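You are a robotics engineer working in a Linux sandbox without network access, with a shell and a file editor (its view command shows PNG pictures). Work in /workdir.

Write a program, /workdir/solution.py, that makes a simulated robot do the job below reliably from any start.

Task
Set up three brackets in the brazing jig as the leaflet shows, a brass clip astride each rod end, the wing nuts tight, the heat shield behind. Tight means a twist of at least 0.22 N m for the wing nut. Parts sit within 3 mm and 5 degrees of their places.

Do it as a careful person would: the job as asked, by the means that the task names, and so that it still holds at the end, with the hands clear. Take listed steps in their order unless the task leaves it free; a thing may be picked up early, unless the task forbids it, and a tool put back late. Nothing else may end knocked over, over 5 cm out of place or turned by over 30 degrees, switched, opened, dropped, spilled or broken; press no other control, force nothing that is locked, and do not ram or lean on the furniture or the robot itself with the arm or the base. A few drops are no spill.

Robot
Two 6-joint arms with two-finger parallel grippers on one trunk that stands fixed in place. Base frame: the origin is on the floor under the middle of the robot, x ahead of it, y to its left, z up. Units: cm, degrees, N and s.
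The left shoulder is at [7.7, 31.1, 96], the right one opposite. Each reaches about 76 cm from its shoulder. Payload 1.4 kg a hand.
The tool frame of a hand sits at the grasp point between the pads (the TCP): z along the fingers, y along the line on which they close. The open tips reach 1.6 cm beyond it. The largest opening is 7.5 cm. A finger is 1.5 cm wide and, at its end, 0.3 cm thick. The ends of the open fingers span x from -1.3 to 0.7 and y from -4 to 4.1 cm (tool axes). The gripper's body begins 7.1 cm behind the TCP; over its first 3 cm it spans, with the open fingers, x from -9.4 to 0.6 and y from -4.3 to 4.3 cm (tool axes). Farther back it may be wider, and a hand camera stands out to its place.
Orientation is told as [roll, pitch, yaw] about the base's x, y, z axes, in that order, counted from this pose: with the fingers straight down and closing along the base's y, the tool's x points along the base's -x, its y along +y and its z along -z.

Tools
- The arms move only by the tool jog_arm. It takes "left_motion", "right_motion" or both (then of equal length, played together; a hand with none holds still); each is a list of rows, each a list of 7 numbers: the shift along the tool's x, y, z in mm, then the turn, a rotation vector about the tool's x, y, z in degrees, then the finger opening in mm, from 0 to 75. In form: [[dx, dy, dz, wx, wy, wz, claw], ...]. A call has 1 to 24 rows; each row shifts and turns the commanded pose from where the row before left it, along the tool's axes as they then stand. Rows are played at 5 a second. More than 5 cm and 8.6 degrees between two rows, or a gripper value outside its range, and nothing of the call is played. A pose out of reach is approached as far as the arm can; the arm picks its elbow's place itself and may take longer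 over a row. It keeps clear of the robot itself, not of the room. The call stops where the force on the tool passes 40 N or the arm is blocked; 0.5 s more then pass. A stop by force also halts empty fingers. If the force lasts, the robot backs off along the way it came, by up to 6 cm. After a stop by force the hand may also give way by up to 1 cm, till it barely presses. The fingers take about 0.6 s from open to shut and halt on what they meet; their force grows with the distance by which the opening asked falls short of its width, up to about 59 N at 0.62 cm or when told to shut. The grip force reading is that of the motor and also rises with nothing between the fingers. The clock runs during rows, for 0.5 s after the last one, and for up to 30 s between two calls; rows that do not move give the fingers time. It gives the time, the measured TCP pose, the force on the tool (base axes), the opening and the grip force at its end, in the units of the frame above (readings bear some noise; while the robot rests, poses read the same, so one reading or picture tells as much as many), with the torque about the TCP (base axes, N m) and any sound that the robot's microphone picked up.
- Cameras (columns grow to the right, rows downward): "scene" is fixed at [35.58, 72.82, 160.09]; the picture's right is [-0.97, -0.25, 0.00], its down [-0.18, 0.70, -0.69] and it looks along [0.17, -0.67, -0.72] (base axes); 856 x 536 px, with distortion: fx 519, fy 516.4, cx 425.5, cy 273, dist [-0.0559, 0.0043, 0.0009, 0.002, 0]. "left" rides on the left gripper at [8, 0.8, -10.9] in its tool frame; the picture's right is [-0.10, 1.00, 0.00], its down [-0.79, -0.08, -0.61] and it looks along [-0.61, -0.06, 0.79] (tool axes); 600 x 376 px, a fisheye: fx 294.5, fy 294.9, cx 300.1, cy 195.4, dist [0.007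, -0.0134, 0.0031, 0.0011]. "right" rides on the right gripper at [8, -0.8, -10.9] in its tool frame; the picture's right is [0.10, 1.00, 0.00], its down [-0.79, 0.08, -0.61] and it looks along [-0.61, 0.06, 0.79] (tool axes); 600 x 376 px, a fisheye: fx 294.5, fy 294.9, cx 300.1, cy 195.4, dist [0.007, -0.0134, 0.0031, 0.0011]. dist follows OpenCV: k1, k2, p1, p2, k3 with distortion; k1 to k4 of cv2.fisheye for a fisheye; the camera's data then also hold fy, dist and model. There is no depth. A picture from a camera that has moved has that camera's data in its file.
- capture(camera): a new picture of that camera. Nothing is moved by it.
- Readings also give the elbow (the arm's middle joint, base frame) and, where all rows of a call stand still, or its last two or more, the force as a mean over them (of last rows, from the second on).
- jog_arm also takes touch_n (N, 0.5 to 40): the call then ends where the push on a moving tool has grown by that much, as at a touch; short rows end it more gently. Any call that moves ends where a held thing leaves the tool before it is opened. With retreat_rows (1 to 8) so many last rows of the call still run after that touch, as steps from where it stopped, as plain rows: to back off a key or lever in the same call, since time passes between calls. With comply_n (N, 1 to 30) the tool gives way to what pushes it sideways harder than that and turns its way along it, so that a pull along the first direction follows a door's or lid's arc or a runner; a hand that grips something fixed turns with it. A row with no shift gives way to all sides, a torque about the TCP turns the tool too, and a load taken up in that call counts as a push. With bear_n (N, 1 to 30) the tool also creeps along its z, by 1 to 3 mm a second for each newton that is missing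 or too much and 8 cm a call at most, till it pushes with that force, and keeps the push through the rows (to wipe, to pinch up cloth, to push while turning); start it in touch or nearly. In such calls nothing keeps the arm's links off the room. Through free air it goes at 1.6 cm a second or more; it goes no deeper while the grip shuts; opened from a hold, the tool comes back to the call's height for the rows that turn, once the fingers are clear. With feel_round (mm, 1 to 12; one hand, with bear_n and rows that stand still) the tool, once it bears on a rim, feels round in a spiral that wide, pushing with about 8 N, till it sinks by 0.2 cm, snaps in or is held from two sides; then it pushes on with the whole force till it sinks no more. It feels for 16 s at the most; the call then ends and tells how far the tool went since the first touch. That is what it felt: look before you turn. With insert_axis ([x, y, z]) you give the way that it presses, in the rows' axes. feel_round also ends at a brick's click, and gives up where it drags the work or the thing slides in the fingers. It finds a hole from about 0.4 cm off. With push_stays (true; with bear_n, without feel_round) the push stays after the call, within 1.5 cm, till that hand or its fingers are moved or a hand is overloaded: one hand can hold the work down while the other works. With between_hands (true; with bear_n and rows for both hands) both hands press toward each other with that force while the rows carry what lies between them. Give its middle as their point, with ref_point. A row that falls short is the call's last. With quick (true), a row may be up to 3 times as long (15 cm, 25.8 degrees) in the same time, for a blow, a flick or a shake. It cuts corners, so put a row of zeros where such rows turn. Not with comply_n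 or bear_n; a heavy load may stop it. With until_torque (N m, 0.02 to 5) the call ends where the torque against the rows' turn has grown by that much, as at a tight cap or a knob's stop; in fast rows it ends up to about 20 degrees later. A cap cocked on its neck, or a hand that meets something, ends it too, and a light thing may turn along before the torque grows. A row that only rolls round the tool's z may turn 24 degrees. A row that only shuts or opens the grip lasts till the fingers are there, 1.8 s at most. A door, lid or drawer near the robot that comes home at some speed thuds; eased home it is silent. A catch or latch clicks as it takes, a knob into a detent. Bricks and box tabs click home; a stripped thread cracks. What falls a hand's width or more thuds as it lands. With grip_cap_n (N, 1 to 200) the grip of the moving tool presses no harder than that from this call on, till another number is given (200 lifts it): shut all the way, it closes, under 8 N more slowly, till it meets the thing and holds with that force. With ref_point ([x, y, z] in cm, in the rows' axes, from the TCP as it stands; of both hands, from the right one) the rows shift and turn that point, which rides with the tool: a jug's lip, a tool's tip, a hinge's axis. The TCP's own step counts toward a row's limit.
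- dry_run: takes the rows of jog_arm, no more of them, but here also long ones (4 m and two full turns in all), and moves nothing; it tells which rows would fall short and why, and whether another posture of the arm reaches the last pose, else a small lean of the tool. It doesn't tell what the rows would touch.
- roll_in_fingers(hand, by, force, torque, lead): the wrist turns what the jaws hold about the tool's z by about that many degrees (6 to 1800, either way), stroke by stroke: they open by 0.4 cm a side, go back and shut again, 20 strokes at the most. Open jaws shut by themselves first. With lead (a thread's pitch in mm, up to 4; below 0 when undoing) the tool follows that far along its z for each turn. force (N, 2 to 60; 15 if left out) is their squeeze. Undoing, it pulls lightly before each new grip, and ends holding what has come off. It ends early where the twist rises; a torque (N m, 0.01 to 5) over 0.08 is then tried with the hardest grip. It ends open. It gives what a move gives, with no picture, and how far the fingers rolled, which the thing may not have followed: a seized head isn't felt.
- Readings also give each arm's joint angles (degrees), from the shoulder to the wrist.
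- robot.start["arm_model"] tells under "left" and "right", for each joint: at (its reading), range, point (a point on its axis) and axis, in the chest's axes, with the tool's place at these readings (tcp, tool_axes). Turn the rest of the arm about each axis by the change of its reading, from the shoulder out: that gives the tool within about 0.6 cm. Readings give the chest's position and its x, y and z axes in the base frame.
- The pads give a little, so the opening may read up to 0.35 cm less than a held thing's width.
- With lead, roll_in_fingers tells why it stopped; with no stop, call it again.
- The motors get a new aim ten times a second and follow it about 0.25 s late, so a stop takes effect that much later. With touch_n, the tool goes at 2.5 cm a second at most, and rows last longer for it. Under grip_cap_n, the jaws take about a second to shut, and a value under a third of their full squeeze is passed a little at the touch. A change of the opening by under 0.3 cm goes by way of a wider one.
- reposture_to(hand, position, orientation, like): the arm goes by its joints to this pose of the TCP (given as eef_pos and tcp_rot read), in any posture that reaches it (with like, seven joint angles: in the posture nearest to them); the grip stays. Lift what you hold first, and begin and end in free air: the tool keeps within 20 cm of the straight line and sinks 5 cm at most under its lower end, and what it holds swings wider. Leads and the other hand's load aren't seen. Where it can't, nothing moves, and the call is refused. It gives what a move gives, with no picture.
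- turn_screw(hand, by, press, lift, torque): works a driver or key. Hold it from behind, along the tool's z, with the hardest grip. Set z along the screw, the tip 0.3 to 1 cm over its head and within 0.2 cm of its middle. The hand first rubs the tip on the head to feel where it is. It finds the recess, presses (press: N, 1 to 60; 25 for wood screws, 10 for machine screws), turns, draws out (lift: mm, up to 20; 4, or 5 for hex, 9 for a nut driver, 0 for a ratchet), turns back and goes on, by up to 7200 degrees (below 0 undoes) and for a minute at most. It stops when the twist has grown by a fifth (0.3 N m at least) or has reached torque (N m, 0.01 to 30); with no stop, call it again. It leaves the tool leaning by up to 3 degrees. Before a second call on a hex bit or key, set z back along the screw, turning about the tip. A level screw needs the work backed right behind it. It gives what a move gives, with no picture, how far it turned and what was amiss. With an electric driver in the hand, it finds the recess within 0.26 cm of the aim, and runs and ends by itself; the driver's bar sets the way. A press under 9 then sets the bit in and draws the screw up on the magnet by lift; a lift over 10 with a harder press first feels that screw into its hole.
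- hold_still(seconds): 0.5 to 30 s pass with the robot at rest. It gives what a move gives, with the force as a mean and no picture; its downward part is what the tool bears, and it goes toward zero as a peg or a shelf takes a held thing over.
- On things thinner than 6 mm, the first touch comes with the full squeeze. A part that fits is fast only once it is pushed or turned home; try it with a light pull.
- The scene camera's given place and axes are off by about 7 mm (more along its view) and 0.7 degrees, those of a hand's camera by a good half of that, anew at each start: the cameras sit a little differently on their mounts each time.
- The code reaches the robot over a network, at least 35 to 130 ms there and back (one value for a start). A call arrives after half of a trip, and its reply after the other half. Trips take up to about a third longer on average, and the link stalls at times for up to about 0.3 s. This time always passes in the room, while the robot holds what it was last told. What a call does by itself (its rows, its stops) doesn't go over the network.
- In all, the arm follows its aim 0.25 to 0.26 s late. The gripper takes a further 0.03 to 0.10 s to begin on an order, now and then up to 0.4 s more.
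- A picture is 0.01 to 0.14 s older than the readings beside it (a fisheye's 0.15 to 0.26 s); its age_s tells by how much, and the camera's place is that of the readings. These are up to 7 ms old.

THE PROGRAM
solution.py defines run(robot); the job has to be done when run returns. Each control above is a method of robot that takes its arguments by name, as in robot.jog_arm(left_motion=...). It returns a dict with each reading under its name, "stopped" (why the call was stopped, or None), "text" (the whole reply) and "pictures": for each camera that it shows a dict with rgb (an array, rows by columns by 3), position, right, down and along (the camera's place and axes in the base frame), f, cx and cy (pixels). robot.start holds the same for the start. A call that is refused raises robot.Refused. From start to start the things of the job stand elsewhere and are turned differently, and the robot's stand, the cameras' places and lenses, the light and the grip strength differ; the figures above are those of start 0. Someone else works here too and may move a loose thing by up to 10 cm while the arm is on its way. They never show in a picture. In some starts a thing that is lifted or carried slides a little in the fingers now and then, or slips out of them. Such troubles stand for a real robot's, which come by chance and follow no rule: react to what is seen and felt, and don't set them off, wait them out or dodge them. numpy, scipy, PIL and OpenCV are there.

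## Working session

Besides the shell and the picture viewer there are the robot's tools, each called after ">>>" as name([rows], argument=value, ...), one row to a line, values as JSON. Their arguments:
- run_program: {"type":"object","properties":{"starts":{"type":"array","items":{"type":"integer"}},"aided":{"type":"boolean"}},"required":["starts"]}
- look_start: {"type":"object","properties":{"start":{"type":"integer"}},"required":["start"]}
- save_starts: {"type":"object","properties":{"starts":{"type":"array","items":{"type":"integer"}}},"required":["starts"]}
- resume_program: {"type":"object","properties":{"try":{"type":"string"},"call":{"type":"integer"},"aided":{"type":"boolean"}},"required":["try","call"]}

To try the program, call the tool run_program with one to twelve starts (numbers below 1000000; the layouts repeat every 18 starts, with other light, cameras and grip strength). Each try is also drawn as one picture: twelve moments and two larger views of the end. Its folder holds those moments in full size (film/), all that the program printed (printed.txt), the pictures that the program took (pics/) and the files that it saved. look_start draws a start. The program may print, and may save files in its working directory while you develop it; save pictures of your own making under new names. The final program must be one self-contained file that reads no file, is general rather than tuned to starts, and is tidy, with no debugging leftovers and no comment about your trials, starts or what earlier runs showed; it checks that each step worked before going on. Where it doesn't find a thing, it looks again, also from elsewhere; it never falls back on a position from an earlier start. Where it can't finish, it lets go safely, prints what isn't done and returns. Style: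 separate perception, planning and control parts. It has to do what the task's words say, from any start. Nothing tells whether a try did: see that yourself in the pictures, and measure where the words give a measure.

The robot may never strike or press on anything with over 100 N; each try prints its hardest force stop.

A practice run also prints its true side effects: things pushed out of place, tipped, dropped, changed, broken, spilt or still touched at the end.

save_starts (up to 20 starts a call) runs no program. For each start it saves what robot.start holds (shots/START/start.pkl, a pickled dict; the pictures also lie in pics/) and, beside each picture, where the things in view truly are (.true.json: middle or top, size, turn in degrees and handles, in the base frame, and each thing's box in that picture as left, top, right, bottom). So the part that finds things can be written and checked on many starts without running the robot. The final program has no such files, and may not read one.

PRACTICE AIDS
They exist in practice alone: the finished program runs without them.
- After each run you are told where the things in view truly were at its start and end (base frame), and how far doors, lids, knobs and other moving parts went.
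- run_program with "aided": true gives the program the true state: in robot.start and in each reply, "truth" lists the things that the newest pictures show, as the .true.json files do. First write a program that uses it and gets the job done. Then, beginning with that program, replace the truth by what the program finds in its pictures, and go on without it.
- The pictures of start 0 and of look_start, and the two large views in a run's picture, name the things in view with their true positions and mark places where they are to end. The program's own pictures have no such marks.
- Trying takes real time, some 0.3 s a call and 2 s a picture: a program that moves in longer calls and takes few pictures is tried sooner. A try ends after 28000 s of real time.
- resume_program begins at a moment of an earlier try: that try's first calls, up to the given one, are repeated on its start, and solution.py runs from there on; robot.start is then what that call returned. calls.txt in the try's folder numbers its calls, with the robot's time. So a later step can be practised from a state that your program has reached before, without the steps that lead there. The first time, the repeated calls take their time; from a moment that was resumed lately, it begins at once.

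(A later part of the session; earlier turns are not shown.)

>>> run_program(starts=[0], aided=true)

```text
start 0: the program ran to its end; ended at 35 s after 32 calls; force stops 0; side effects: none; picture: runs/002_start0/film.png
truly, at the start (base frame, cm): sheet offcut middle [48.7, 35.6, 75.9], turned -91.0 degrees; bent rod middle [68.8, -29.2, 76.2], turned -87.0 degrees; clamp strap middle [57.2, -31.9, 75.6], turned -80.0 degrees; brass clip middle [48.7, 26.3, 75.3], turned -93.0 degrees; brass clip middle [48.4, 21.5, 75.3], turned -100.0 degrees; sheet offcut middle [56.7, 35.2, 75.9], turned -96.0 degrees; bent rod middle [69.1, -37.4, 76.2], turned -90.0 degrees; clamp strap middle [58.0, -44.6, 75.6], turned 112.0 degrees; brass clip middle [56.2, 25.9, 75.3], turned -86.0 degrees; brass clip middle [55.9, 21.1, 75.3], turned -93.0 degrees; sheet offcut middle [64.6, 34.8, 75.9], turned -92.0 degrees; bent rod middle [69.4, -45.6, 76.2], turned -86.0 degrees; clamp strap middle [48.6, -53.5, 74.7], turned 149.0 degrees; brass clip middle [63.7, 25.5, 75.3], turned -79.0 degrees; brass clip middle [63.4, 20.7, 75.3], turned -86.0 degrees; heat shield middle [72.9, 29.3, 78.7], turned -93.0 degrees
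truly, at the end (base frame, cm): sheet offcut middle [48.7, 35.6, 75.9], turned -91.0 degrees; bent rod middle [68.8, -29.2, 76.2], turned -87.0 degrees; clamp strap middle [57.2, -31.9, 75.6], turned -80.0 degrees; brass clip middle [48.7, 26.3, 75.3], turned -93.0 degrees; brass clip middle [48.4, 21.5, 75.3], turned -100.0 degrees; sheet offcut middle [56.7, 35.2, 75.9], turned -96.0 degrees; bent rod middle [69.1, -37.4, 76.2], turned -90.0 degrees; clamp strap middle [58.0, -44.6, 75.6], turned 112.0 degrees; brass clip middle [56.2, 25.9, 75.3], turned -86.0 degrees; brass clip middle [55.9, 21.1, 75.3], turned -93.0 degrees; sheet offcut middle [64.6, 34.8, 75.9], turned -92.0 degrees; bent rod middle [69.4, -45.6, 76.2], turned -86.0 degrees; clamp strap middle [48.6, -53.5, 74.7], turned 149.0 degrees; brass clip middle [63.7, 25.5, 75.3], turned -79.0 degrees; brass clip middle [63.4, 20.7, 75.3], turned -86.0 degrees; heat shield middle [72.9, 29.3, 78.7], turned -93.0 degrees
rce: 0.1
right_joint angles: [-34.4, 4.9, 0.0, 93.1, 81.8, 90.6, -33.8]
right_elbow: [9.5, -32.4, 122.3]
left joints allow a turn about the tool's z of: [120.0, -120.0]
chest position: [-0.01, -0.01, 96.01]
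chest axes: [[1.0, 0.0, 0.0], [0.0, 1.0, 0.0], [0.0, 0.0, 1.0]]
dict_keys(['stopped', 'text', 'clock', 'left_eef_pos', 'left_tcp_rot', 'left_wrist_force', 'left_moment', 'left_gripper_width', 'left_grip_force', 'left_joint angles', 'left_elbow', 'right_eef_pos', 'right_tcp_rot', 'right_wrist_force', 'right_moment', 'right_gripper_width', 'right_grip_force', 'right_joint angles', 'right_elbow', "left joints allow a turn about the tool's z of", 'chest position', 'chest axes', 'truth', 'pictures'])
taken
dict_keys(['stopped', 'text', 'taken', 'truth', 'pictures'])
go left [52. 30. 90.] [0, 0, 0] -> [50.88, 30.05, 91.11] [-0.1, -0.5, -0.4] [-2.1, -0.5, 1.9] None 4.2 []
go left [48. 34. 80.] [0, 0, 0] -> [46.73, 33.88, 80.58] [-0.1, 0.4, 0.5] [8.8, 1.1, -2.4] None 6.0 []
go left [50. 24. 80.] [0, 0, 0] -> [49.18, 23.94, 80.79] [-0.4, -1.0, -0.5] [-10.5, 1.1, 0.3] None 7.7 []
go left [60. 30. 92.] [0, 0, 0] -> [53.98, 26.52, 85.82] [-0.3, -2.0, 0.6] [-2.0, -0.3, 0.4] None 9.1 []
go left [ 56.   8. 100.] [0, 0, 0] -> [52.31, 22.11, 87.46] [-0.2, -0.8, -0.5] [5.6, -0.6, 0.7] None 10.3 []
go left [56.  8. 90.] [0, 0, 0] -> [52.01, 22.13, 77.67] [-0.1, 0.0, -0.2] [-10.9, 0.8, 1.6] None 12.1 []
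go left [66.  8. 90.] [0, 0, 0] -> [54.61, 22.08, 77.15] [-0.2, -0.6, 0.2] [2.5, -0.6, -3.4] None 13.3 []
go left [76. 10. 98.] [0, -40, 0] -> [63.75, 24.1, 84.93] [-0.6, -39.0, 0.6] [1.7, 0.8, -2.7] None 15.4 []
go left [74.  0. 98.] [0, -40, 0] -> [62.65, 13.96, 86.14] [-0.5, -41.6, -0.3] [-9.6, 2.8, -1.2] None 17.2 []
go left [ 45.  35. 100.] [0, 0, 0] -> [33.75, 49.11, 87.26] [0.1, -1.6, 0.4] [-4.7, -3.6, 0.1] None 21.4 []
go right [ 50. -38.  95.] [0, 0, 0] -> [46.54, -39.31, 95.9] [-0.5, -1.4, 0.6] [-2.6, 0.5, 1.3] None 23.6 []
go right [ 48. -38.  80.] [0, 0, 0] -> [44.28, -39.2, 80.94] [-0.2, -0.1, -0.1] [0.5, 0.4, 3.4] None 25.8 []
go right [ 66. -38.  82.] [0, 0, 0] -> [54.08, -39.49, 81.51] [-0.4, -1.4, 0.4] [1.0, 0.0, -0.1] None 27.4 []
go right [ 58. -10. 100.] [0, 0, 0] -> [47.94, -19.66, 93.83] [0.3, -0.8, 0.8] [11.1, 3.2, 1.6] None 29.9 []
go right [ 73. -16.  98.] [0, -40, 0] -> [62.48, -25.77, 91.98] [0.5, -39.5, -0.4] [8.7, 0.1, 0.5] None 32.1 []
go right [ 45. -35. 100.] [0, 0, 0] -> [35.03, -44.72, 93.8] [0.1, -1.1, -0.7] [-1.1, 0.1, -1.9] None 35.4 []
```

```bash
cd /workdir; ls runs/002_start0 runs/002_start0/pics | head -80; head -c 2500 runs/002_start0/printed.txt; cat runs/002_start0/calls.txt | cut -c1-250
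```

```text
runs/002_start0:
calls.txt
film
film.png
log.pkl
pics
printed.txt
solution.py

runs/002_start0/pics:
000_left.json
000_left.png
000_right.json
000_right.png
000_scene.json
000_scene.png
002_left.json
002_left.png
004_left.json
004_left.png
007_left.json
007_left.png
009_left.json
009_left.png
011_left.json
011_left.png
013_left.json
013_left.png
016_left.json
016_left.png
018_left.json
018_left.png
020_left.json
020_left.png
023_left.json
023_left.png
027_right.json
027_right.png
029_right.json
029_right.png
031_right.json
031_right.png
034_right.json
034_right.png
036_right.json
036_right.png
go left [45. 30. 97.] [0, 0, 0] -> [45.17, 30.08, 97.02] [-0.1, -0.6, -0.5] [-9.7, 0.5, -4.7] None 2.6 []
clock: 2.6
left_eef_pos: [45.17, 30.08, 97.02]
left_tcp_rot: [-0.1, -0.6, -0.5]
left_wrist_force: [-9.7, 0.5, -4.7]
left_moment: [-0.04, -0.04, -0.05]
left_gripper_width: 7.49
left_grip_force: 0.0
left_joint angles: [-0.1, 38.7, 0.0, 54.8, 85.9, 89.9, -0.6]
left_elbow: [24.5, 30.0, 116.6]
right_eef_pos: [25.8, -46.74, 100.8]
right_tcp_rot: [-0.6, 0.2, -0.6]
right_wrist_force: [-0.1, -0.4, -0.5]
right_moment: [0.0, 0.02, 0.0]
right_gripper_width: 7.49
right_grip_force: 0.1
right_joint angles: [-34.4, 4.9, 0.0, 93.1, 81.8, 90.6, -33.8]
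right_elbow: [9.5, -32.4, 122.3]
left joints allow a turn about the tool's z of: [120.0, -120.0]
chest position: [-0.01, -0.01, 96.01]
chest axes: [[1.0, 0.0, 0.0], [0.0, 1.0, 0.0], [0.0, 0.0, 1.0]]
dict_keys(['stopped', 'text', 'clock', 'left_eef_pos', 'left_tcp_rot', 'left_wrist_force', 'left_moment', 'left_gripper_width', 'left_grip_force', 'left_joint angles', 'left_elbow', 'right_eef_pos', 'right_tcp_rot', 'right_wrist_force', 'right_moment', 'right_gripper_width', 'right_grip_force', 'right_joint angles', 'right_elbow', "left joints allow a turn about the tool's z of", 'chest position', 'chest axes', 'truth', 'pictures'])
taken
dict_keys(['stopped', 'text', 'taken', 'truth', 'pictures'])
go left [52. 30. 90.] [0, 0, 0] -> [50.88, 30.05, 91.11] [-0.1, -0.5, -0.4] [-2.1, -0.5, 1.9] None 4.2 []
go left [48. 34. 80.] [0, 0, 0] -> [46.73, 33.88, 80.58] [-0.1, 0.4, 0.5] [8.8, 1.1, -2.4] None 6.0 []
go left [50. 24. 80.] [0, 0, 0] -> [49.18, 23.94, 80.79] [-0.4, -1.0, -0.5] [-10.5, 1.1, 0.3] None 7.7 []
go left [60. 30. 92.] [0, 0, 0] -> [53.98, 26.52, 85.82] [-0.3, -2.0, 0.6] [-2.0, -0.3, 0.4] None 9.1 []
go left [ 56.   8. 100.] [0, 0, 0] -> [52.31, 22.11, 87.46] [-0.2, -0.8, -0.5] [5.6, -0.6, 0.7] None 10.3 []
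go left [56.  8. 90.] [0, 0, 0] -> [52.01, 22.13, 77.67] [-0.1, 0.0, -0.2] [-10.9, 0.8, 1.6] None 12.1 []
go left [66.  8. 90.] [0, 0, 0] -> [54.61, 22.08, 77.15] [-0.2, -0.6, 0.2] [2.5, -0.6, -3.4] None 13.3 []
go left [76. 10. 98.] [0, -40, 0] -> [63.75, 24.1, 84.93] [-0.6, -39.0, 0.6] [1.7, 0.8, -2.7] None 15.4 []
go left [74.  0. 98.] [0, -40, 0] -> [62.65, 13.96, 86.14] [-0.5, -41.6, -0.3] [-9.6, 2.8, -1.2] None 17.2 []
go left [ 45.  35. 100.] [0, 0, 0] -> [33.75, 49.11, 87.26] [0.1, -1.6, 0.4] [-4.7, -3.6, 0.1] None 21.4 []
go right [ 50. -38.  95.] [0, 0, 0] -> [46.54, -39.31, 95.9] [-0.5, -1.4, 0.6] [-2.6,1 2.6 s jog_arm
2 2.8 s capture
3 4.2 s jog_arm
4 4.3 s capture
5 6.0 s jog_arm
6 6.1 s capture
7 7.7 s jog_arm
8 7.8 s capture
9 9.1 s jog_arm
10 9.2 s capture
11 10.3 s jog_arm
12 10.4 s capture
13 12.1 s jog_arm
14 12.2 s capture
15 13.3 s jog_arm
16 13.4 s capture
17 15.4 s jog_arm
18 15.6 s capture
19 17.2 s jog_arm
20 17.3 s capture
21 21.4 s jog_arm
22 23.6 s jog_arm
23 23.7 s capture
24 25.8 s jog_arm
25 25.9 s capture
26 27.4 s jog_arm
27 27.5 s capture
28 29.9 s jog_arm
29 30.0 s capture
30 32.1 s jog_arm
31 32.2 s capture
32 35.4 s jog_arm
```

```bash
cd /workdir; cat > mont.py <<'EOF'
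import sys,cv2,numpy as np
def mont(files,out,cols=2,scale=1.0):
    ims=[]
    for f in files:
        im=cv2.imread(f) if isinstance(f,str) else f
        if scale!=1: im=cv2.resize(im,None,fx=scale,fy=scale,interpolation=cv2.INTER_CUBIC if scale>1 else cv2.INTER_AREA)
        if isinstance(f,str): cv2.putText(im,f.split('/')[-1][:-4],(5,15),0,0.5,(0,255,255),1)
        ims.append(im)
    h=max(i.shape[0] for i in ims);w=max(i.shape[1] for i in ims)
    ims=[cv2.copyMakeBorder(i,0,h-i.shape[0],0,w-i.shape[1],0) for i in ims]
    while len(ims)%cols: ims.append(np.zeros_like(ims[0]))
    cv2.imwrite(out,np.vstack([np.hstack(ims[i:i+cols]) for i in range(0,len(ims),cols)]))
if __name__=='__main__':
    mont(sys.argv[4:],sys.argv[1],int(sys.argv[2]),float(sys.argv[3]))
EOF
P=runs/002_start0/pics; python3 mont.py v/a.png 3 1 $P/00[2-9]*.png $P/0[1-3]*.png
```

```text
(no output)
```

View /workdir/v/a.png

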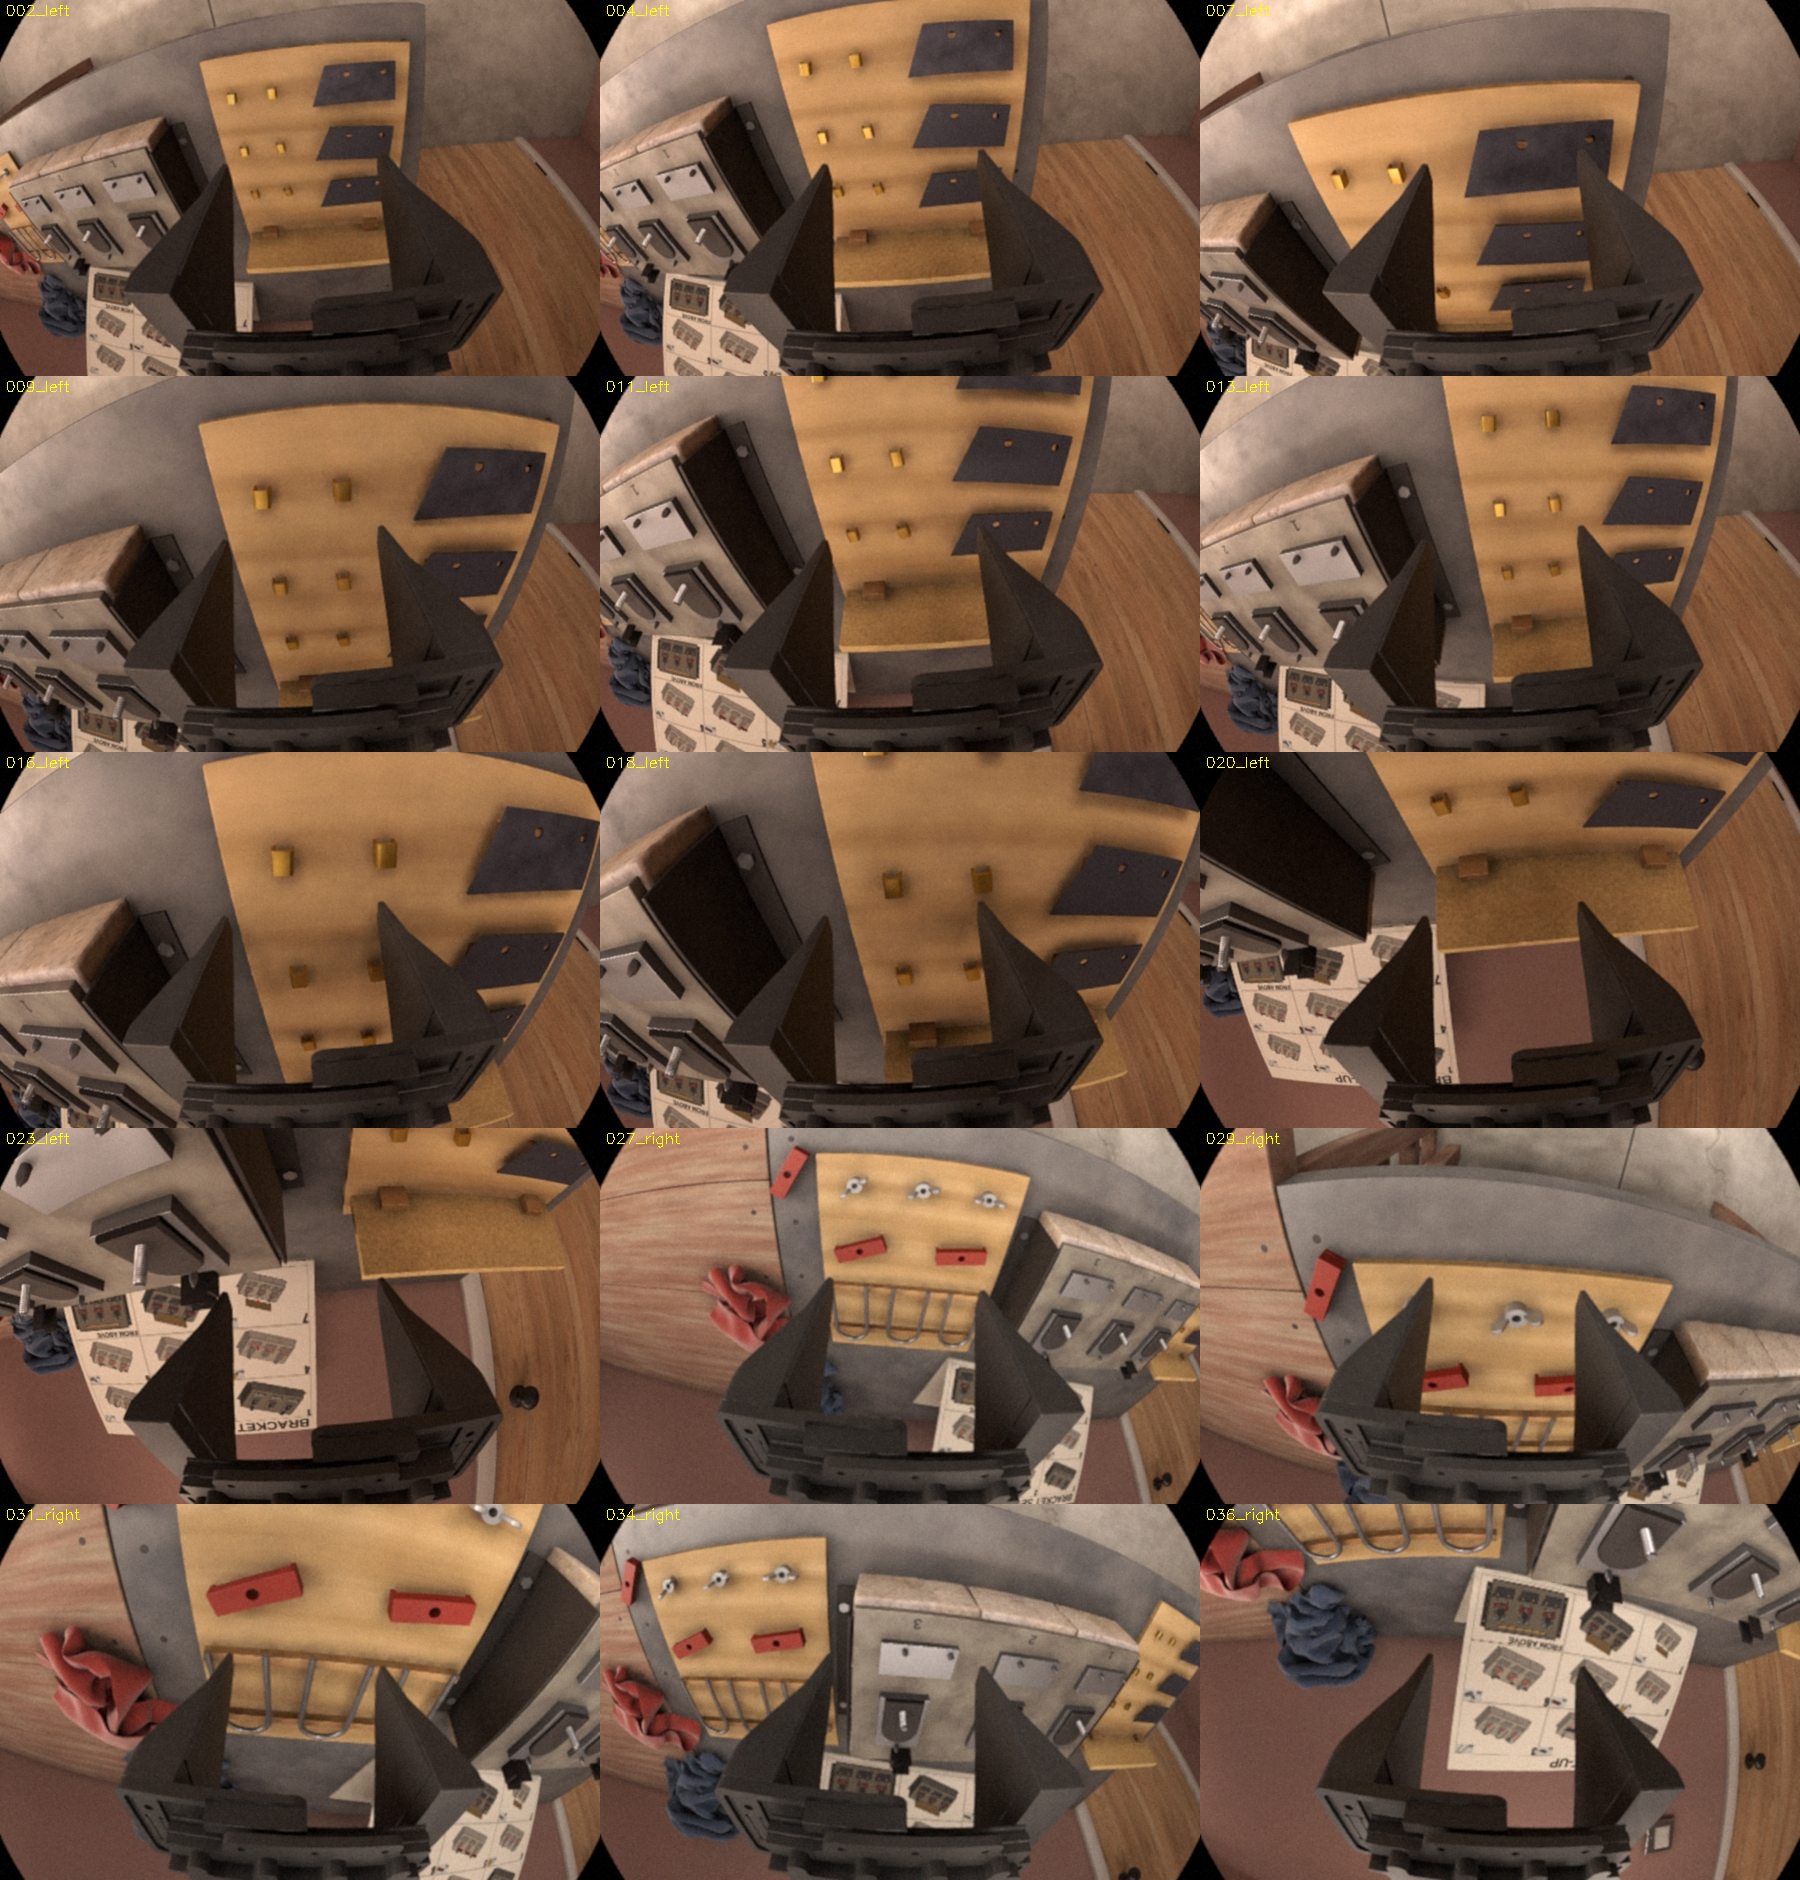

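```bash
cd /workdir; cat > k0.py <<'EOF'
import numpy as np,pickle
from scipy.spatial.transform import Rotation as Rot
np.set_printoptions(precision=2,suppress=True,linewidth=160)
d=pickle.load(open('shots/0/start.pkl','rb'))
R0=np.diag([-1.,1,-1])
class Arm:
    def __init__(s,m,chest):
        idx=[i for i in range(7) if np.linalg.norm(m['axis'][i])>0]
        s.at=np.array(m['at'])[idx];s.rng=np.array(m['range'])[idx];s.pt=np.array(m['point'])[idx]+chest
        s.ax=np.array(m['axis'])[idx];s.ax/=np.linalg.norm(s.ax,axis=1)[:,None]
        s.tcp=np.array(m['tcp'])+chest;s.R=Rot.from_matrix(np.array(m['tool_axes']).T).as_matrix()
    def fk(s,q,full=False):
        R=np.eye(3);t=np.zeros(3);P=[];A=[]
        for i in range(6):
            P.append(R@s.pt[i]+t);A.append(R@s.ax[i])
            Ri=Rot.from_rotvec(s.ax[i]*np.radians(q[i]-s.at[i])).as_matrix()
            t=R@(s.pt[i]-Ri@s.pt[i])+t;R=R@Ri
        return (R@s.tcp+t,R@s.R,np.array(P),np.array(A))
if __name__=='__main__':
  for h in('left','right'):
    a=Arm(d['arm_model'][h],np.array(d['chest position']))
    for q in([0,0,90,0,90,0],[0,0,0,0,90,0],[0,90,0,0,90,0]):
        p,R,P,A=a.fk(q);print(h,q,p);print(R);print(np.hstack([P,A]))
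  a=Arm(d['arm_model']['left'],np.array(d['chest position']))
  p,R,P,A=a.fk([-0.1,38.7,54.8,85.9,89.9,-0.6]);print(p,Rot.from_matrix(R@R0).as_euler('xyz',degrees=True))
EOF
python3 k0.py; python3 -c "
import pickle
L=pickle.load(open('/workdir/runs/002_start0/log.pkl','rb'))
for n,r in L:
    if n in 'ln':
        print(n,{k:v for k,v in list(r['pictures'].values())[0].items() if k!='rgb'}, r['taken'])
        for t in r['truth']: 
            if t['name'] not in('brass clip','sheet offcut','bent rod','clamp strap'): print(t)
"
```

```text
left [0, 0, 90, 0, 90, 0] [ 56.52  29.99 124.01]
[[ 0. -0.  1.]
 [-0.  1.  0.]
 [-1. -0.  0.]]
[[  5.99  29.99  91.92   0.     0.    -1.  ]
 [  7.99  29.99  96.01  -0.     1.     0.  ]
 [  7.99  29.99 122.41  -0.     1.     0.  ]
 [ 32.49  29.99 128.41  -0.     1.     0.  ]
 [ 39.89  30.   132.36   0.     0.     1.  ]
 [ 43.42  29.99 128.41  -1.    -0.    -0.  ]]
left [0, 0, 0, 0, 90, 0] [  6.4   29.99 170.95]
[[ 1.  0. -0.]
 [-0.  1.  0.]
 [ 0. -0.  1.]]
[[  5.99  29.99  91.92   0.     0.    -1.  ]
 [  7.99  29.99  96.01  -0.     1.     0.  ]
 [  7.99  29.99 122.41  -0.     1.     0.  ]
 [  1.99  29.99 146.92  -0.     1.     0.  ]
 [ -1.96  29.99 154.32  -1.    -0.     0.  ]
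 [  1.99  29.99 157.85   0.    -0.    -1.  ]]
left [0, 90, 0, 0, 90, 0] [82.93 29.99 97.61]
[[ 0. -0.  1.]
 [-0.  1.  0.]
 [-1. -0.  0.]]
[[  5.99  29.99  91.92   0.     0.    -1.  ]
 [  7.99  29.99  96.01  -0.     1.     0.  ]
 [ 34.39  29.99  96.01  -0.     1.     0.  ]
 [ 58.9   29.99 102.01  -0.     1.     0.  ]
 [ 66.3   30.   105.96   0.    -0.     1.  ]
 [ 69.83  29.99 102.01  -1.    -0.    -0.  ]]
right [0, 0, 90, 0, 90, 0] [ 56.52 -30.01 124.02]
[[ 0. -0.  1.]
 [-0.  1.  0.]
 [-1. -0.  0.]]
[[  5.99 -30.01  91.92   0.     0.     1.  ]
 [  7.99 -30.01  96.01   0.     1.     0.  ]
 [  8.   -30.01 122.41   0.     1.     0.  ]
 [ 32.48 -30.01 128.41   0.     1.    -0.  ]
 [ 39.89 -30.01 132.37   0.    -0.    -1.  ]
 [ 43.41 -30.01 128.42   1.     0.     0.  ]]
right [0, 0, 0, 0, 90, 0] [  6.39 -30.01 170.93]
[[ 1.  0. -0.]
 [-0.  1.  0.]
 [ 0. -0.  1.]]
[[  5.99 -30.01  91.92   0.     0.     1.  ]
 [  7.99 -30.01  96.01   0.     1.     0.  ]
 [  8.   -30.01 122.41   0.     1.     0.  ]
 [  1.99 -30.01 146.9    0.     1.    -0.  ]
 [ -1.97 -30.01 154.3    1.    -0.     0.  ]
 [  1.99 -30.01 157.83  -0.     0.     1.  ]]
right [0, 90, 0, 0, 90, 0] [ 82.91 -30.01  97.61]
[[ 0. -0.  1.]
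 [-0.  1.  0.]
 [-1. -0.  0.]]
[[  5.99 -30.01  91.92   0.     0.     1.  ]
 [  7.99 -30.01  96.01   0.     1.     0.  ]
 [ 34.39 -30.01  96.     0.     1.    -0.  ]
 [ 58.88 -30.01 102.01   0.     1.    -0.  ]
 [ 66.28 -30.01 105.97   0.    -0.    -1.  ]
 [ 69.81 -30.01 102.01   1.     0.     0.  ]]
[45.17 30.07 97.04] [-0.09 -0.6  -0.49]
l {'position': array([ 36.26, -39.88,  91.94]), 'right': array([-0.094 ,  0.9955, -0.003 ]), 'down': array([0.7853, 0.0759, 0.6144]), 'along': array([ 0.612 ,  0.0554, -0.789 ]), 'f': 294.5, 'cx': 300.1, 'cy': 195.4, 'fy': 294.9, 'dist': array([ 0.007 , -0.0134,  0.0031,  0.0011]), 'model': 'fisheye', 'age_s': 0.255} 
{'name': 'heat shield', 'centre': [72.9, 29.3, 78.7], 'size': [23.0, 1.2, 7.6], 'yaw': -93.0, 'tilt': 0, 'foot_top_z': [74.9, 82.5]}
n {'position': array([ 39.8 , -20.55, 104.77]), 'right': array([-0.1078,  0.9941,  0.0041]), 'down': array([0.7779, 0.0818, 0.6231]), 'along': array([ 0.6192,  0.0704, -0.7822]), 'f': 294.5, 'cx': 300.1, 'cy': 195.4, 'fy': 294.9, 'dist': array([ 0.007 , -0.0134,  0.0031,  0.0011]), 'model': 'fisheye', 'age_s': 0.23} 
{'name': 'heat shield', 'centre': [72.9, 29.3, 78.7], 'size': [23.0, 1.2, 7.6], 'yaw': -93.0, 'tilt': 0, 'foot_top_z': [74.9, 82.5]}
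```

View /workdir/runs/002_start0/film.png

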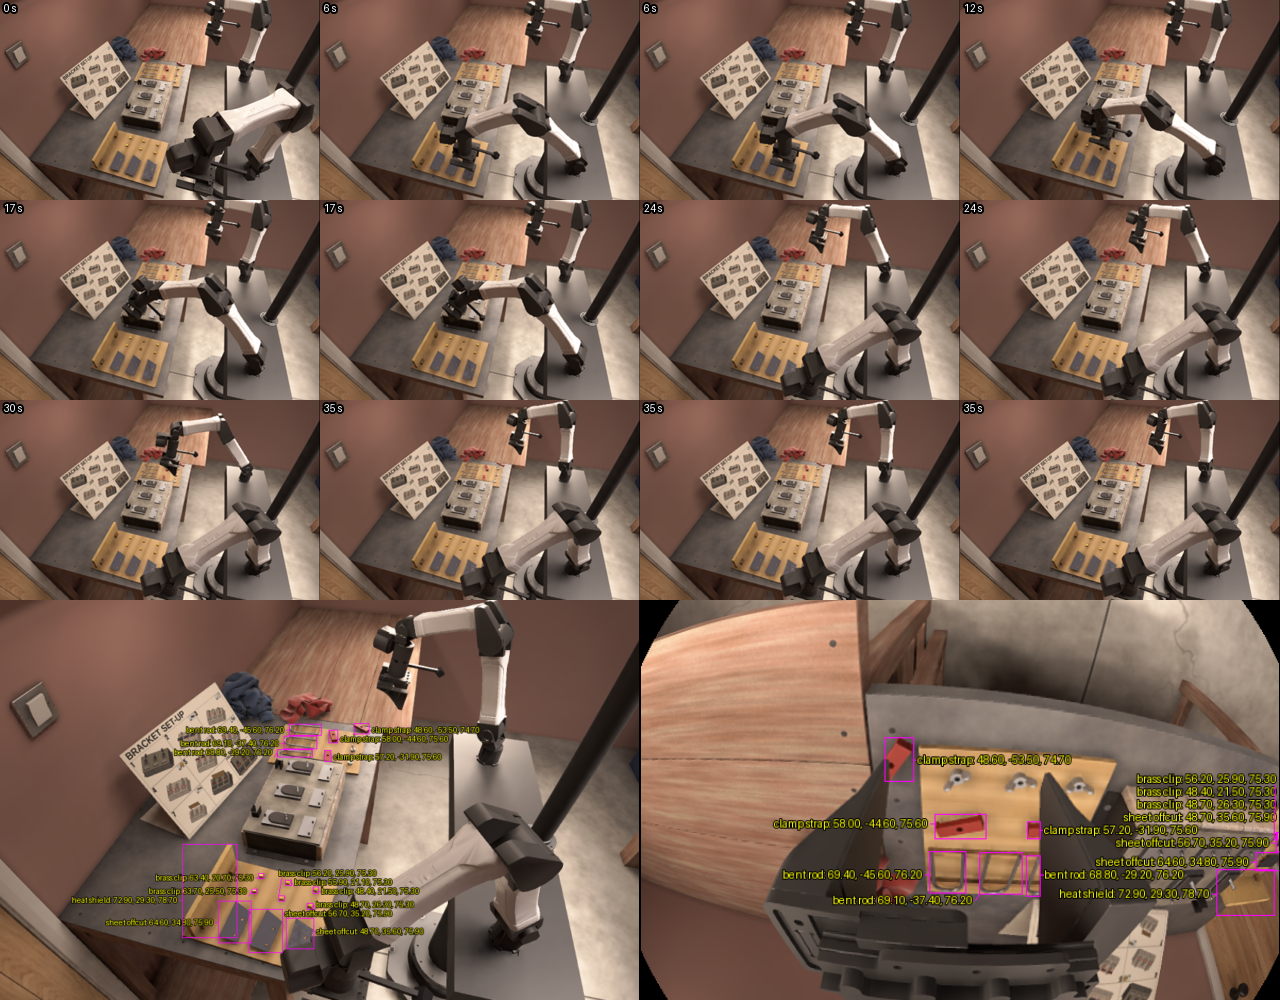

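```bash
cd /workdir; ls -la runs/002_start0/film; python3 -c "
import cv2,glob
for f in sorted(glob.glob('runs/002_start0/film/*.png'))+['runs/002_start0/film.png']: print(f,cv2.imread(f).shape)"
```

```text
total 3376
drwxr-xr-x 2 agent agent   4096 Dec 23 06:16 .
drwxr-xr-x 4 agent agent   4096 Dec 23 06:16 ..
-rw-r--r-- 1 agent agent 300406 Jan  1  1970 00_0s.png
-rw-r--r-- 1 agent agent 283680 Jan  1  1970 01_6s.png
-rw-r--r-- 1 agent agent 283680 Jan  1  1970 02_6s.png
-rw-r--r-- 1 agent agent 283503 Jan  1  1970 03_12s.png
-rw-r--r-- 1 agent agent 282701 Jan  1  1970 04_17s.png
-rw-r--r-- 1 agent agent 282701 Jan  1  1970 05_17s.png
-rw-r--r-- 1 agent agent 281342 Jan  1  1970 06_24s.png
-rw-r--r-- 1 agent agent 281342 Jan  1  1970 07_24s.png
-rw-r--r-- 1 agent agent 278866 Jan  1  1970 08_30s.png
-rw-r--r-- 1 agent agent 281858 Jan  1  1970 09_35s.png
-rw-r--r-- 1 agent agent 281858 Jan  1  1970 10_35s.png
-rw-r--r-- 1 agent agent 295511 Jan  1  1970 11_35s.png
runs/002_start0/film/00_0s.png (400, 640, 3)
runs/002_start0/film/01_6s.png (400, 640, 3)
runs/002_start0/film/02_6s.png (400, 640, 3)
runs/002_start0/film/03_12s.png (400, 640, 3)
runs/002_start0/film/04_17s.png (400, 640, 3)
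runs/002_start0/film/05_17s.png (400, 640, 3)
runs/002_start0/film/06_24s.png (400, 640, 3)
runs/002_start0/film/07_24s.png (400, 640, 3)
runs/002_start0/film/08_30s.png (400, 640, 3)
runs/002_start0/film/09_35s.png (400, 640, 3)
runs/002_start0/film/10_35s.png (400, 640, 3)
runs/002_start0/film/11_35s.png (400, 640, 3)
runs/002_start0/film.png (1000, 1280, 3)
```

```bash
cd /workdir; cat > k1.py <<'EOF'
import numpy as np
from scipy.spatial.transform import Rotation as Rot
np.set_printoptions(precision=2,suppress=True,linewidth=200)
R0=np.diag([-1.,1,-1])
def Rx(a): a=np.radians(a);c,s=np.cos(a),np.sin(a);return np.array([[1,0,0],[0,c,-s],[0,s,c]])
def Ry(a): a=np.radians(a);c,s=np.cos(a),np.sin(a);return np.array([[c,0,s],[0,1,0],[-s,0,c]])
def Rz(a): a=np.radians(a);c,s=np.cos(a),np.sin(a);return np.array([[c,-s,0],[s,c,0],[0,0,1]])
L1,L2,B=26.4,np.hypot(24.5,6),np.degrees(np.arctan2(6,24.5))
def ik(p,R,sh=(6,30,96)):
    W=p-16.63*R[:,2]-4.4*R[:,0]-np.array(sh)
    q1=np.degrees(np.arctan2(W[1],W[0]));A=Rz(-q1);W=A@W;Rl=A@R;z=Rl[:,2]
    phi=np.degrees(np.arctan2(z[0],z[2]))%360;q5=np.degrees(np.arcsin(z[1]))
    r=W[0]-2-7.4*np.sin(np.radians(phi));h=W[2]-7.4*np.cos(np.radians(phi));D=np.hypot(r,h)
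    M=(Ry(phi)@Rx(-q5)).T@Rl;q6=np.degrees(np.arctan2(M[1,0],M[0,0]))
    e=np.arccos(np.clip((D*D-L1*L1-L2*L2)/(2*L1*L2),-1,1))
    q2=np.degrees(np.arctan2(r,h)-np.arctan2(L2*np.sin(e),L1+L2*np.cos(e)));q3=np.degrees(e)+B
    return np.array([q1,q2,q3,phi-q2-q3,q5,q6]),L1+L2-D
def ok(p,R,m=0.7):
    q,s=ik(p,R);return s>m and abs(q[3])<86 and abs(q[4])<85 and abs(q[5])<115
if __name__=='__main__':
  print(ik(np.array([45.17,30.07,97.04]),Rz(-.49)@Ry(-.6)@R0))
  for z in(76,85):
    print('z',z,'max r; rows tilt, cols psi',list(range(0,181,15)))
    for th in range(-60,71,10):
        o=[]
        for psi in range(0,181,15):
            rs=[r for r in np.arange(30,80,.5) if ok(np.array([6+r,30,z]),Rz(psi)@Ry(-th)@R0)]
            o.append(max(rs) if rs else 0)
        print('%4d'%th,' '.join('%5.1f'%x for x in o))
EOF
python3 k1.py
python3 - <<'EOF'
import pickle,numpy as np,cv2,sys
sys.path.insert(0,'/workdir')
from mont import mont
ims=[]
for i in range(18):
    d=pickle.load(open(f'/workdir/shots/{i}/start.pkl','rb'));p=d['pictures']['scene']
    K=np.array([[p['f'],0,p['cx']],[0,p['fy'],p['cy']],[0,0,1]]);R=np.array([p['right'],p['down'],p['along']])
    xs=np.arange(85,30,-1/6);ys=np.arange(30,-30,-1/6)
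    X,Y=np.meshgrid(xs,ys,indexing='ij');P=np.stack([X,Y,np.full_like(X,83)],-1).reshape(-1,3)
    uv=cv2.projectPoints((P-p['position'])@R.T,np.zeros(3),np.zeros(3),K,p['dist'])[0].reshape(*X.shape,2).astype(np.float32)
    im=cv2.remap(p['rgb'][...,::-1].copy(),uv[...,0],uv[...,1],cv2.INTER_LINEAR)
    for x in range(40,81,10): cv2.line(im,(0,(85-x)*6),(12,(85-x)*6),(0,255,0));cv2.putText(im,str(x),(14,(85-x)*6+4),0,.35,(0,255,0))
    for y in range(-20,21,10): cv2.line(im,((30-y)*6,318),((30-y)*6,330),(0,255,0))
    for s in(30,-30):
        for r in(50,60): cv2.circle(im,((30-s)*6,79*6),r*6,(255,255,0))
    cv2.putText(im,str(i),(5,15),0,.6,(0,255,255),2);ims.append(im)
mont(ims,'/workdir/v/a.png',5)
EOF
```

```text
(array([ 0.04, 38.68, 54.79, 85.93, -0.01,  0.53]), np.float64(3.271883086115807))
z 76 max r; rows tilt, cols psi [0, 15, 30, 45, 60, 75, 90, 105, 120, 135, 150, 165, 180]
 -60   0.0   0.0   0.0   0.0   0.0  35.5  45.0  53.0  55.5  30.5   0.0   0.0   0.0
 -50   0.0   0.0   0.0   0.0  34.0  40.5  47.5  54.0  60.5  31.0   0.0   0.0   0.0
 -40  30.0  30.5  32.0  34.5  39.0  44.0  49.0  54.5  60.0  30.5   0.0   0.0   0.0
 -30  35.0  35.5  37.0  39.5  42.5  46.0  50.0  54.5  59.0   0.0   0.0   0.0   0.0
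 -20  40.0  40.5  41.5  43.0  45.5  48.0  51.0  54.5  58.0   0.0   0.0   0.0   0.0
 -10  44.0  44.5  45.0  46.0  48.0  49.5  52.0  54.0  56.5   0.0   0.0   0.0   0.0
   0  48.0  48.5  48.5  49.5  50.0  51.0  52.5  53.5  45.5   0.0   0.0   0.0   0.0
  10  52.5  52.5  52.5  52.5  52.5  52.5  52.5  52.5   0.0   0.0   0.0   0.0   0.0
  20  56.5  56.5  56.0  55.5  54.5  53.5  52.5  51.5   0.0   0.0   0.0   0.0   0.0
  30  61.0  60.5  59.5  58.5  56.5  54.5  52.0  50.0   0.0   0.0   0.0   0.0   0.0
  40  64.5  64.5  63.0  61.0  58.0  55.0  51.0   0.0   0.0   0.0   0.0   0.0   0.0
  50  68.0  67.5  66.0  63.5  60.0  55.0  50.0   0.0   0.0   0.0   0.0   0.0   0.0
  60  71.0  70.5  69.0  66.0  61.5  55.0   0.0   0.0   0.0   0.0   0.0   0.0   0.0
  70  73.0  72.5  70.5  67.5  63.0  54.5   0.0   0.0   0.0   0.0   0.0   0.0   0.0
z 85 max r; rows tilt, cols psi [0, 15, 30, 45, 60, 75, 90, 105, 120, 135, 150, 165, 180]
 -60   0.0   0.0   0.0   0.0   0.0  31.0  43.0  54.0  55.5  30.5   0.0   0.0   0.0
 -50   0.0   0.0   0.0   0.0   0.0  37.0  46.5  54.0  61.0  31.0   0.0   0.0   0.0
 -40   0.0   0.0   0.0  30.0  34.5  41.0  48.5  54.0  59.5  30.5   0.0   0.0   0.0
 -30  30.5  31.0  32.5  35.5  39.5  44.5  49.5  54.0  58.5   0.0   0.0   0.0   0.0
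 -20  36.0  36.5  38.0  40.0  43.0  47.0  50.0  53.5  57.0   0.0   0.0   0.0   0.0
 -10  42.0  42.5  43.0  44.5  46.5  48.5  50.5  53.0  55.0   0.0   0.0   0.0   0.0
   0  46.5  46.5  47.0  48.0  48.5  49.5  51.0  52.0  45.5   0.0   0.0   0.0   0.0
  10  50.5  50.5  50.5  51.0  51.0  51.0  51.0  51.0   0.0   0.0   0.0   0.0   0.0
  20  55.0  55.0  54.5  54.0  53.0  52.0  50.5  49.5   0.0   0.0   0.0   0.0   0.0
  30  59.5  59.0  58.5  57.0  55.0  52.5  50.5  47.0   0.0   0.0   0.0   0.0   0.0
  40  63.5  63.5  62.0  60.0  57.0  53.5  49.5   0.0   0.0   0.0   0.0   0.0   0.0
  50  67.5  67.0  65.5  63.0  59.0  54.0  47.5   0.0   0.0   0.0   0.0   0.0   0.0
  60  71.0  70.5  68.5  65.5  61.0  54.0   0.0   0.0   0.0   0.0   0.0   0.0   0.0
  70  73.5  73.0  71.0  68.0  63.0  54.0   0.0   0.0   0.0   0.0   0.0   0.0   0.0
```

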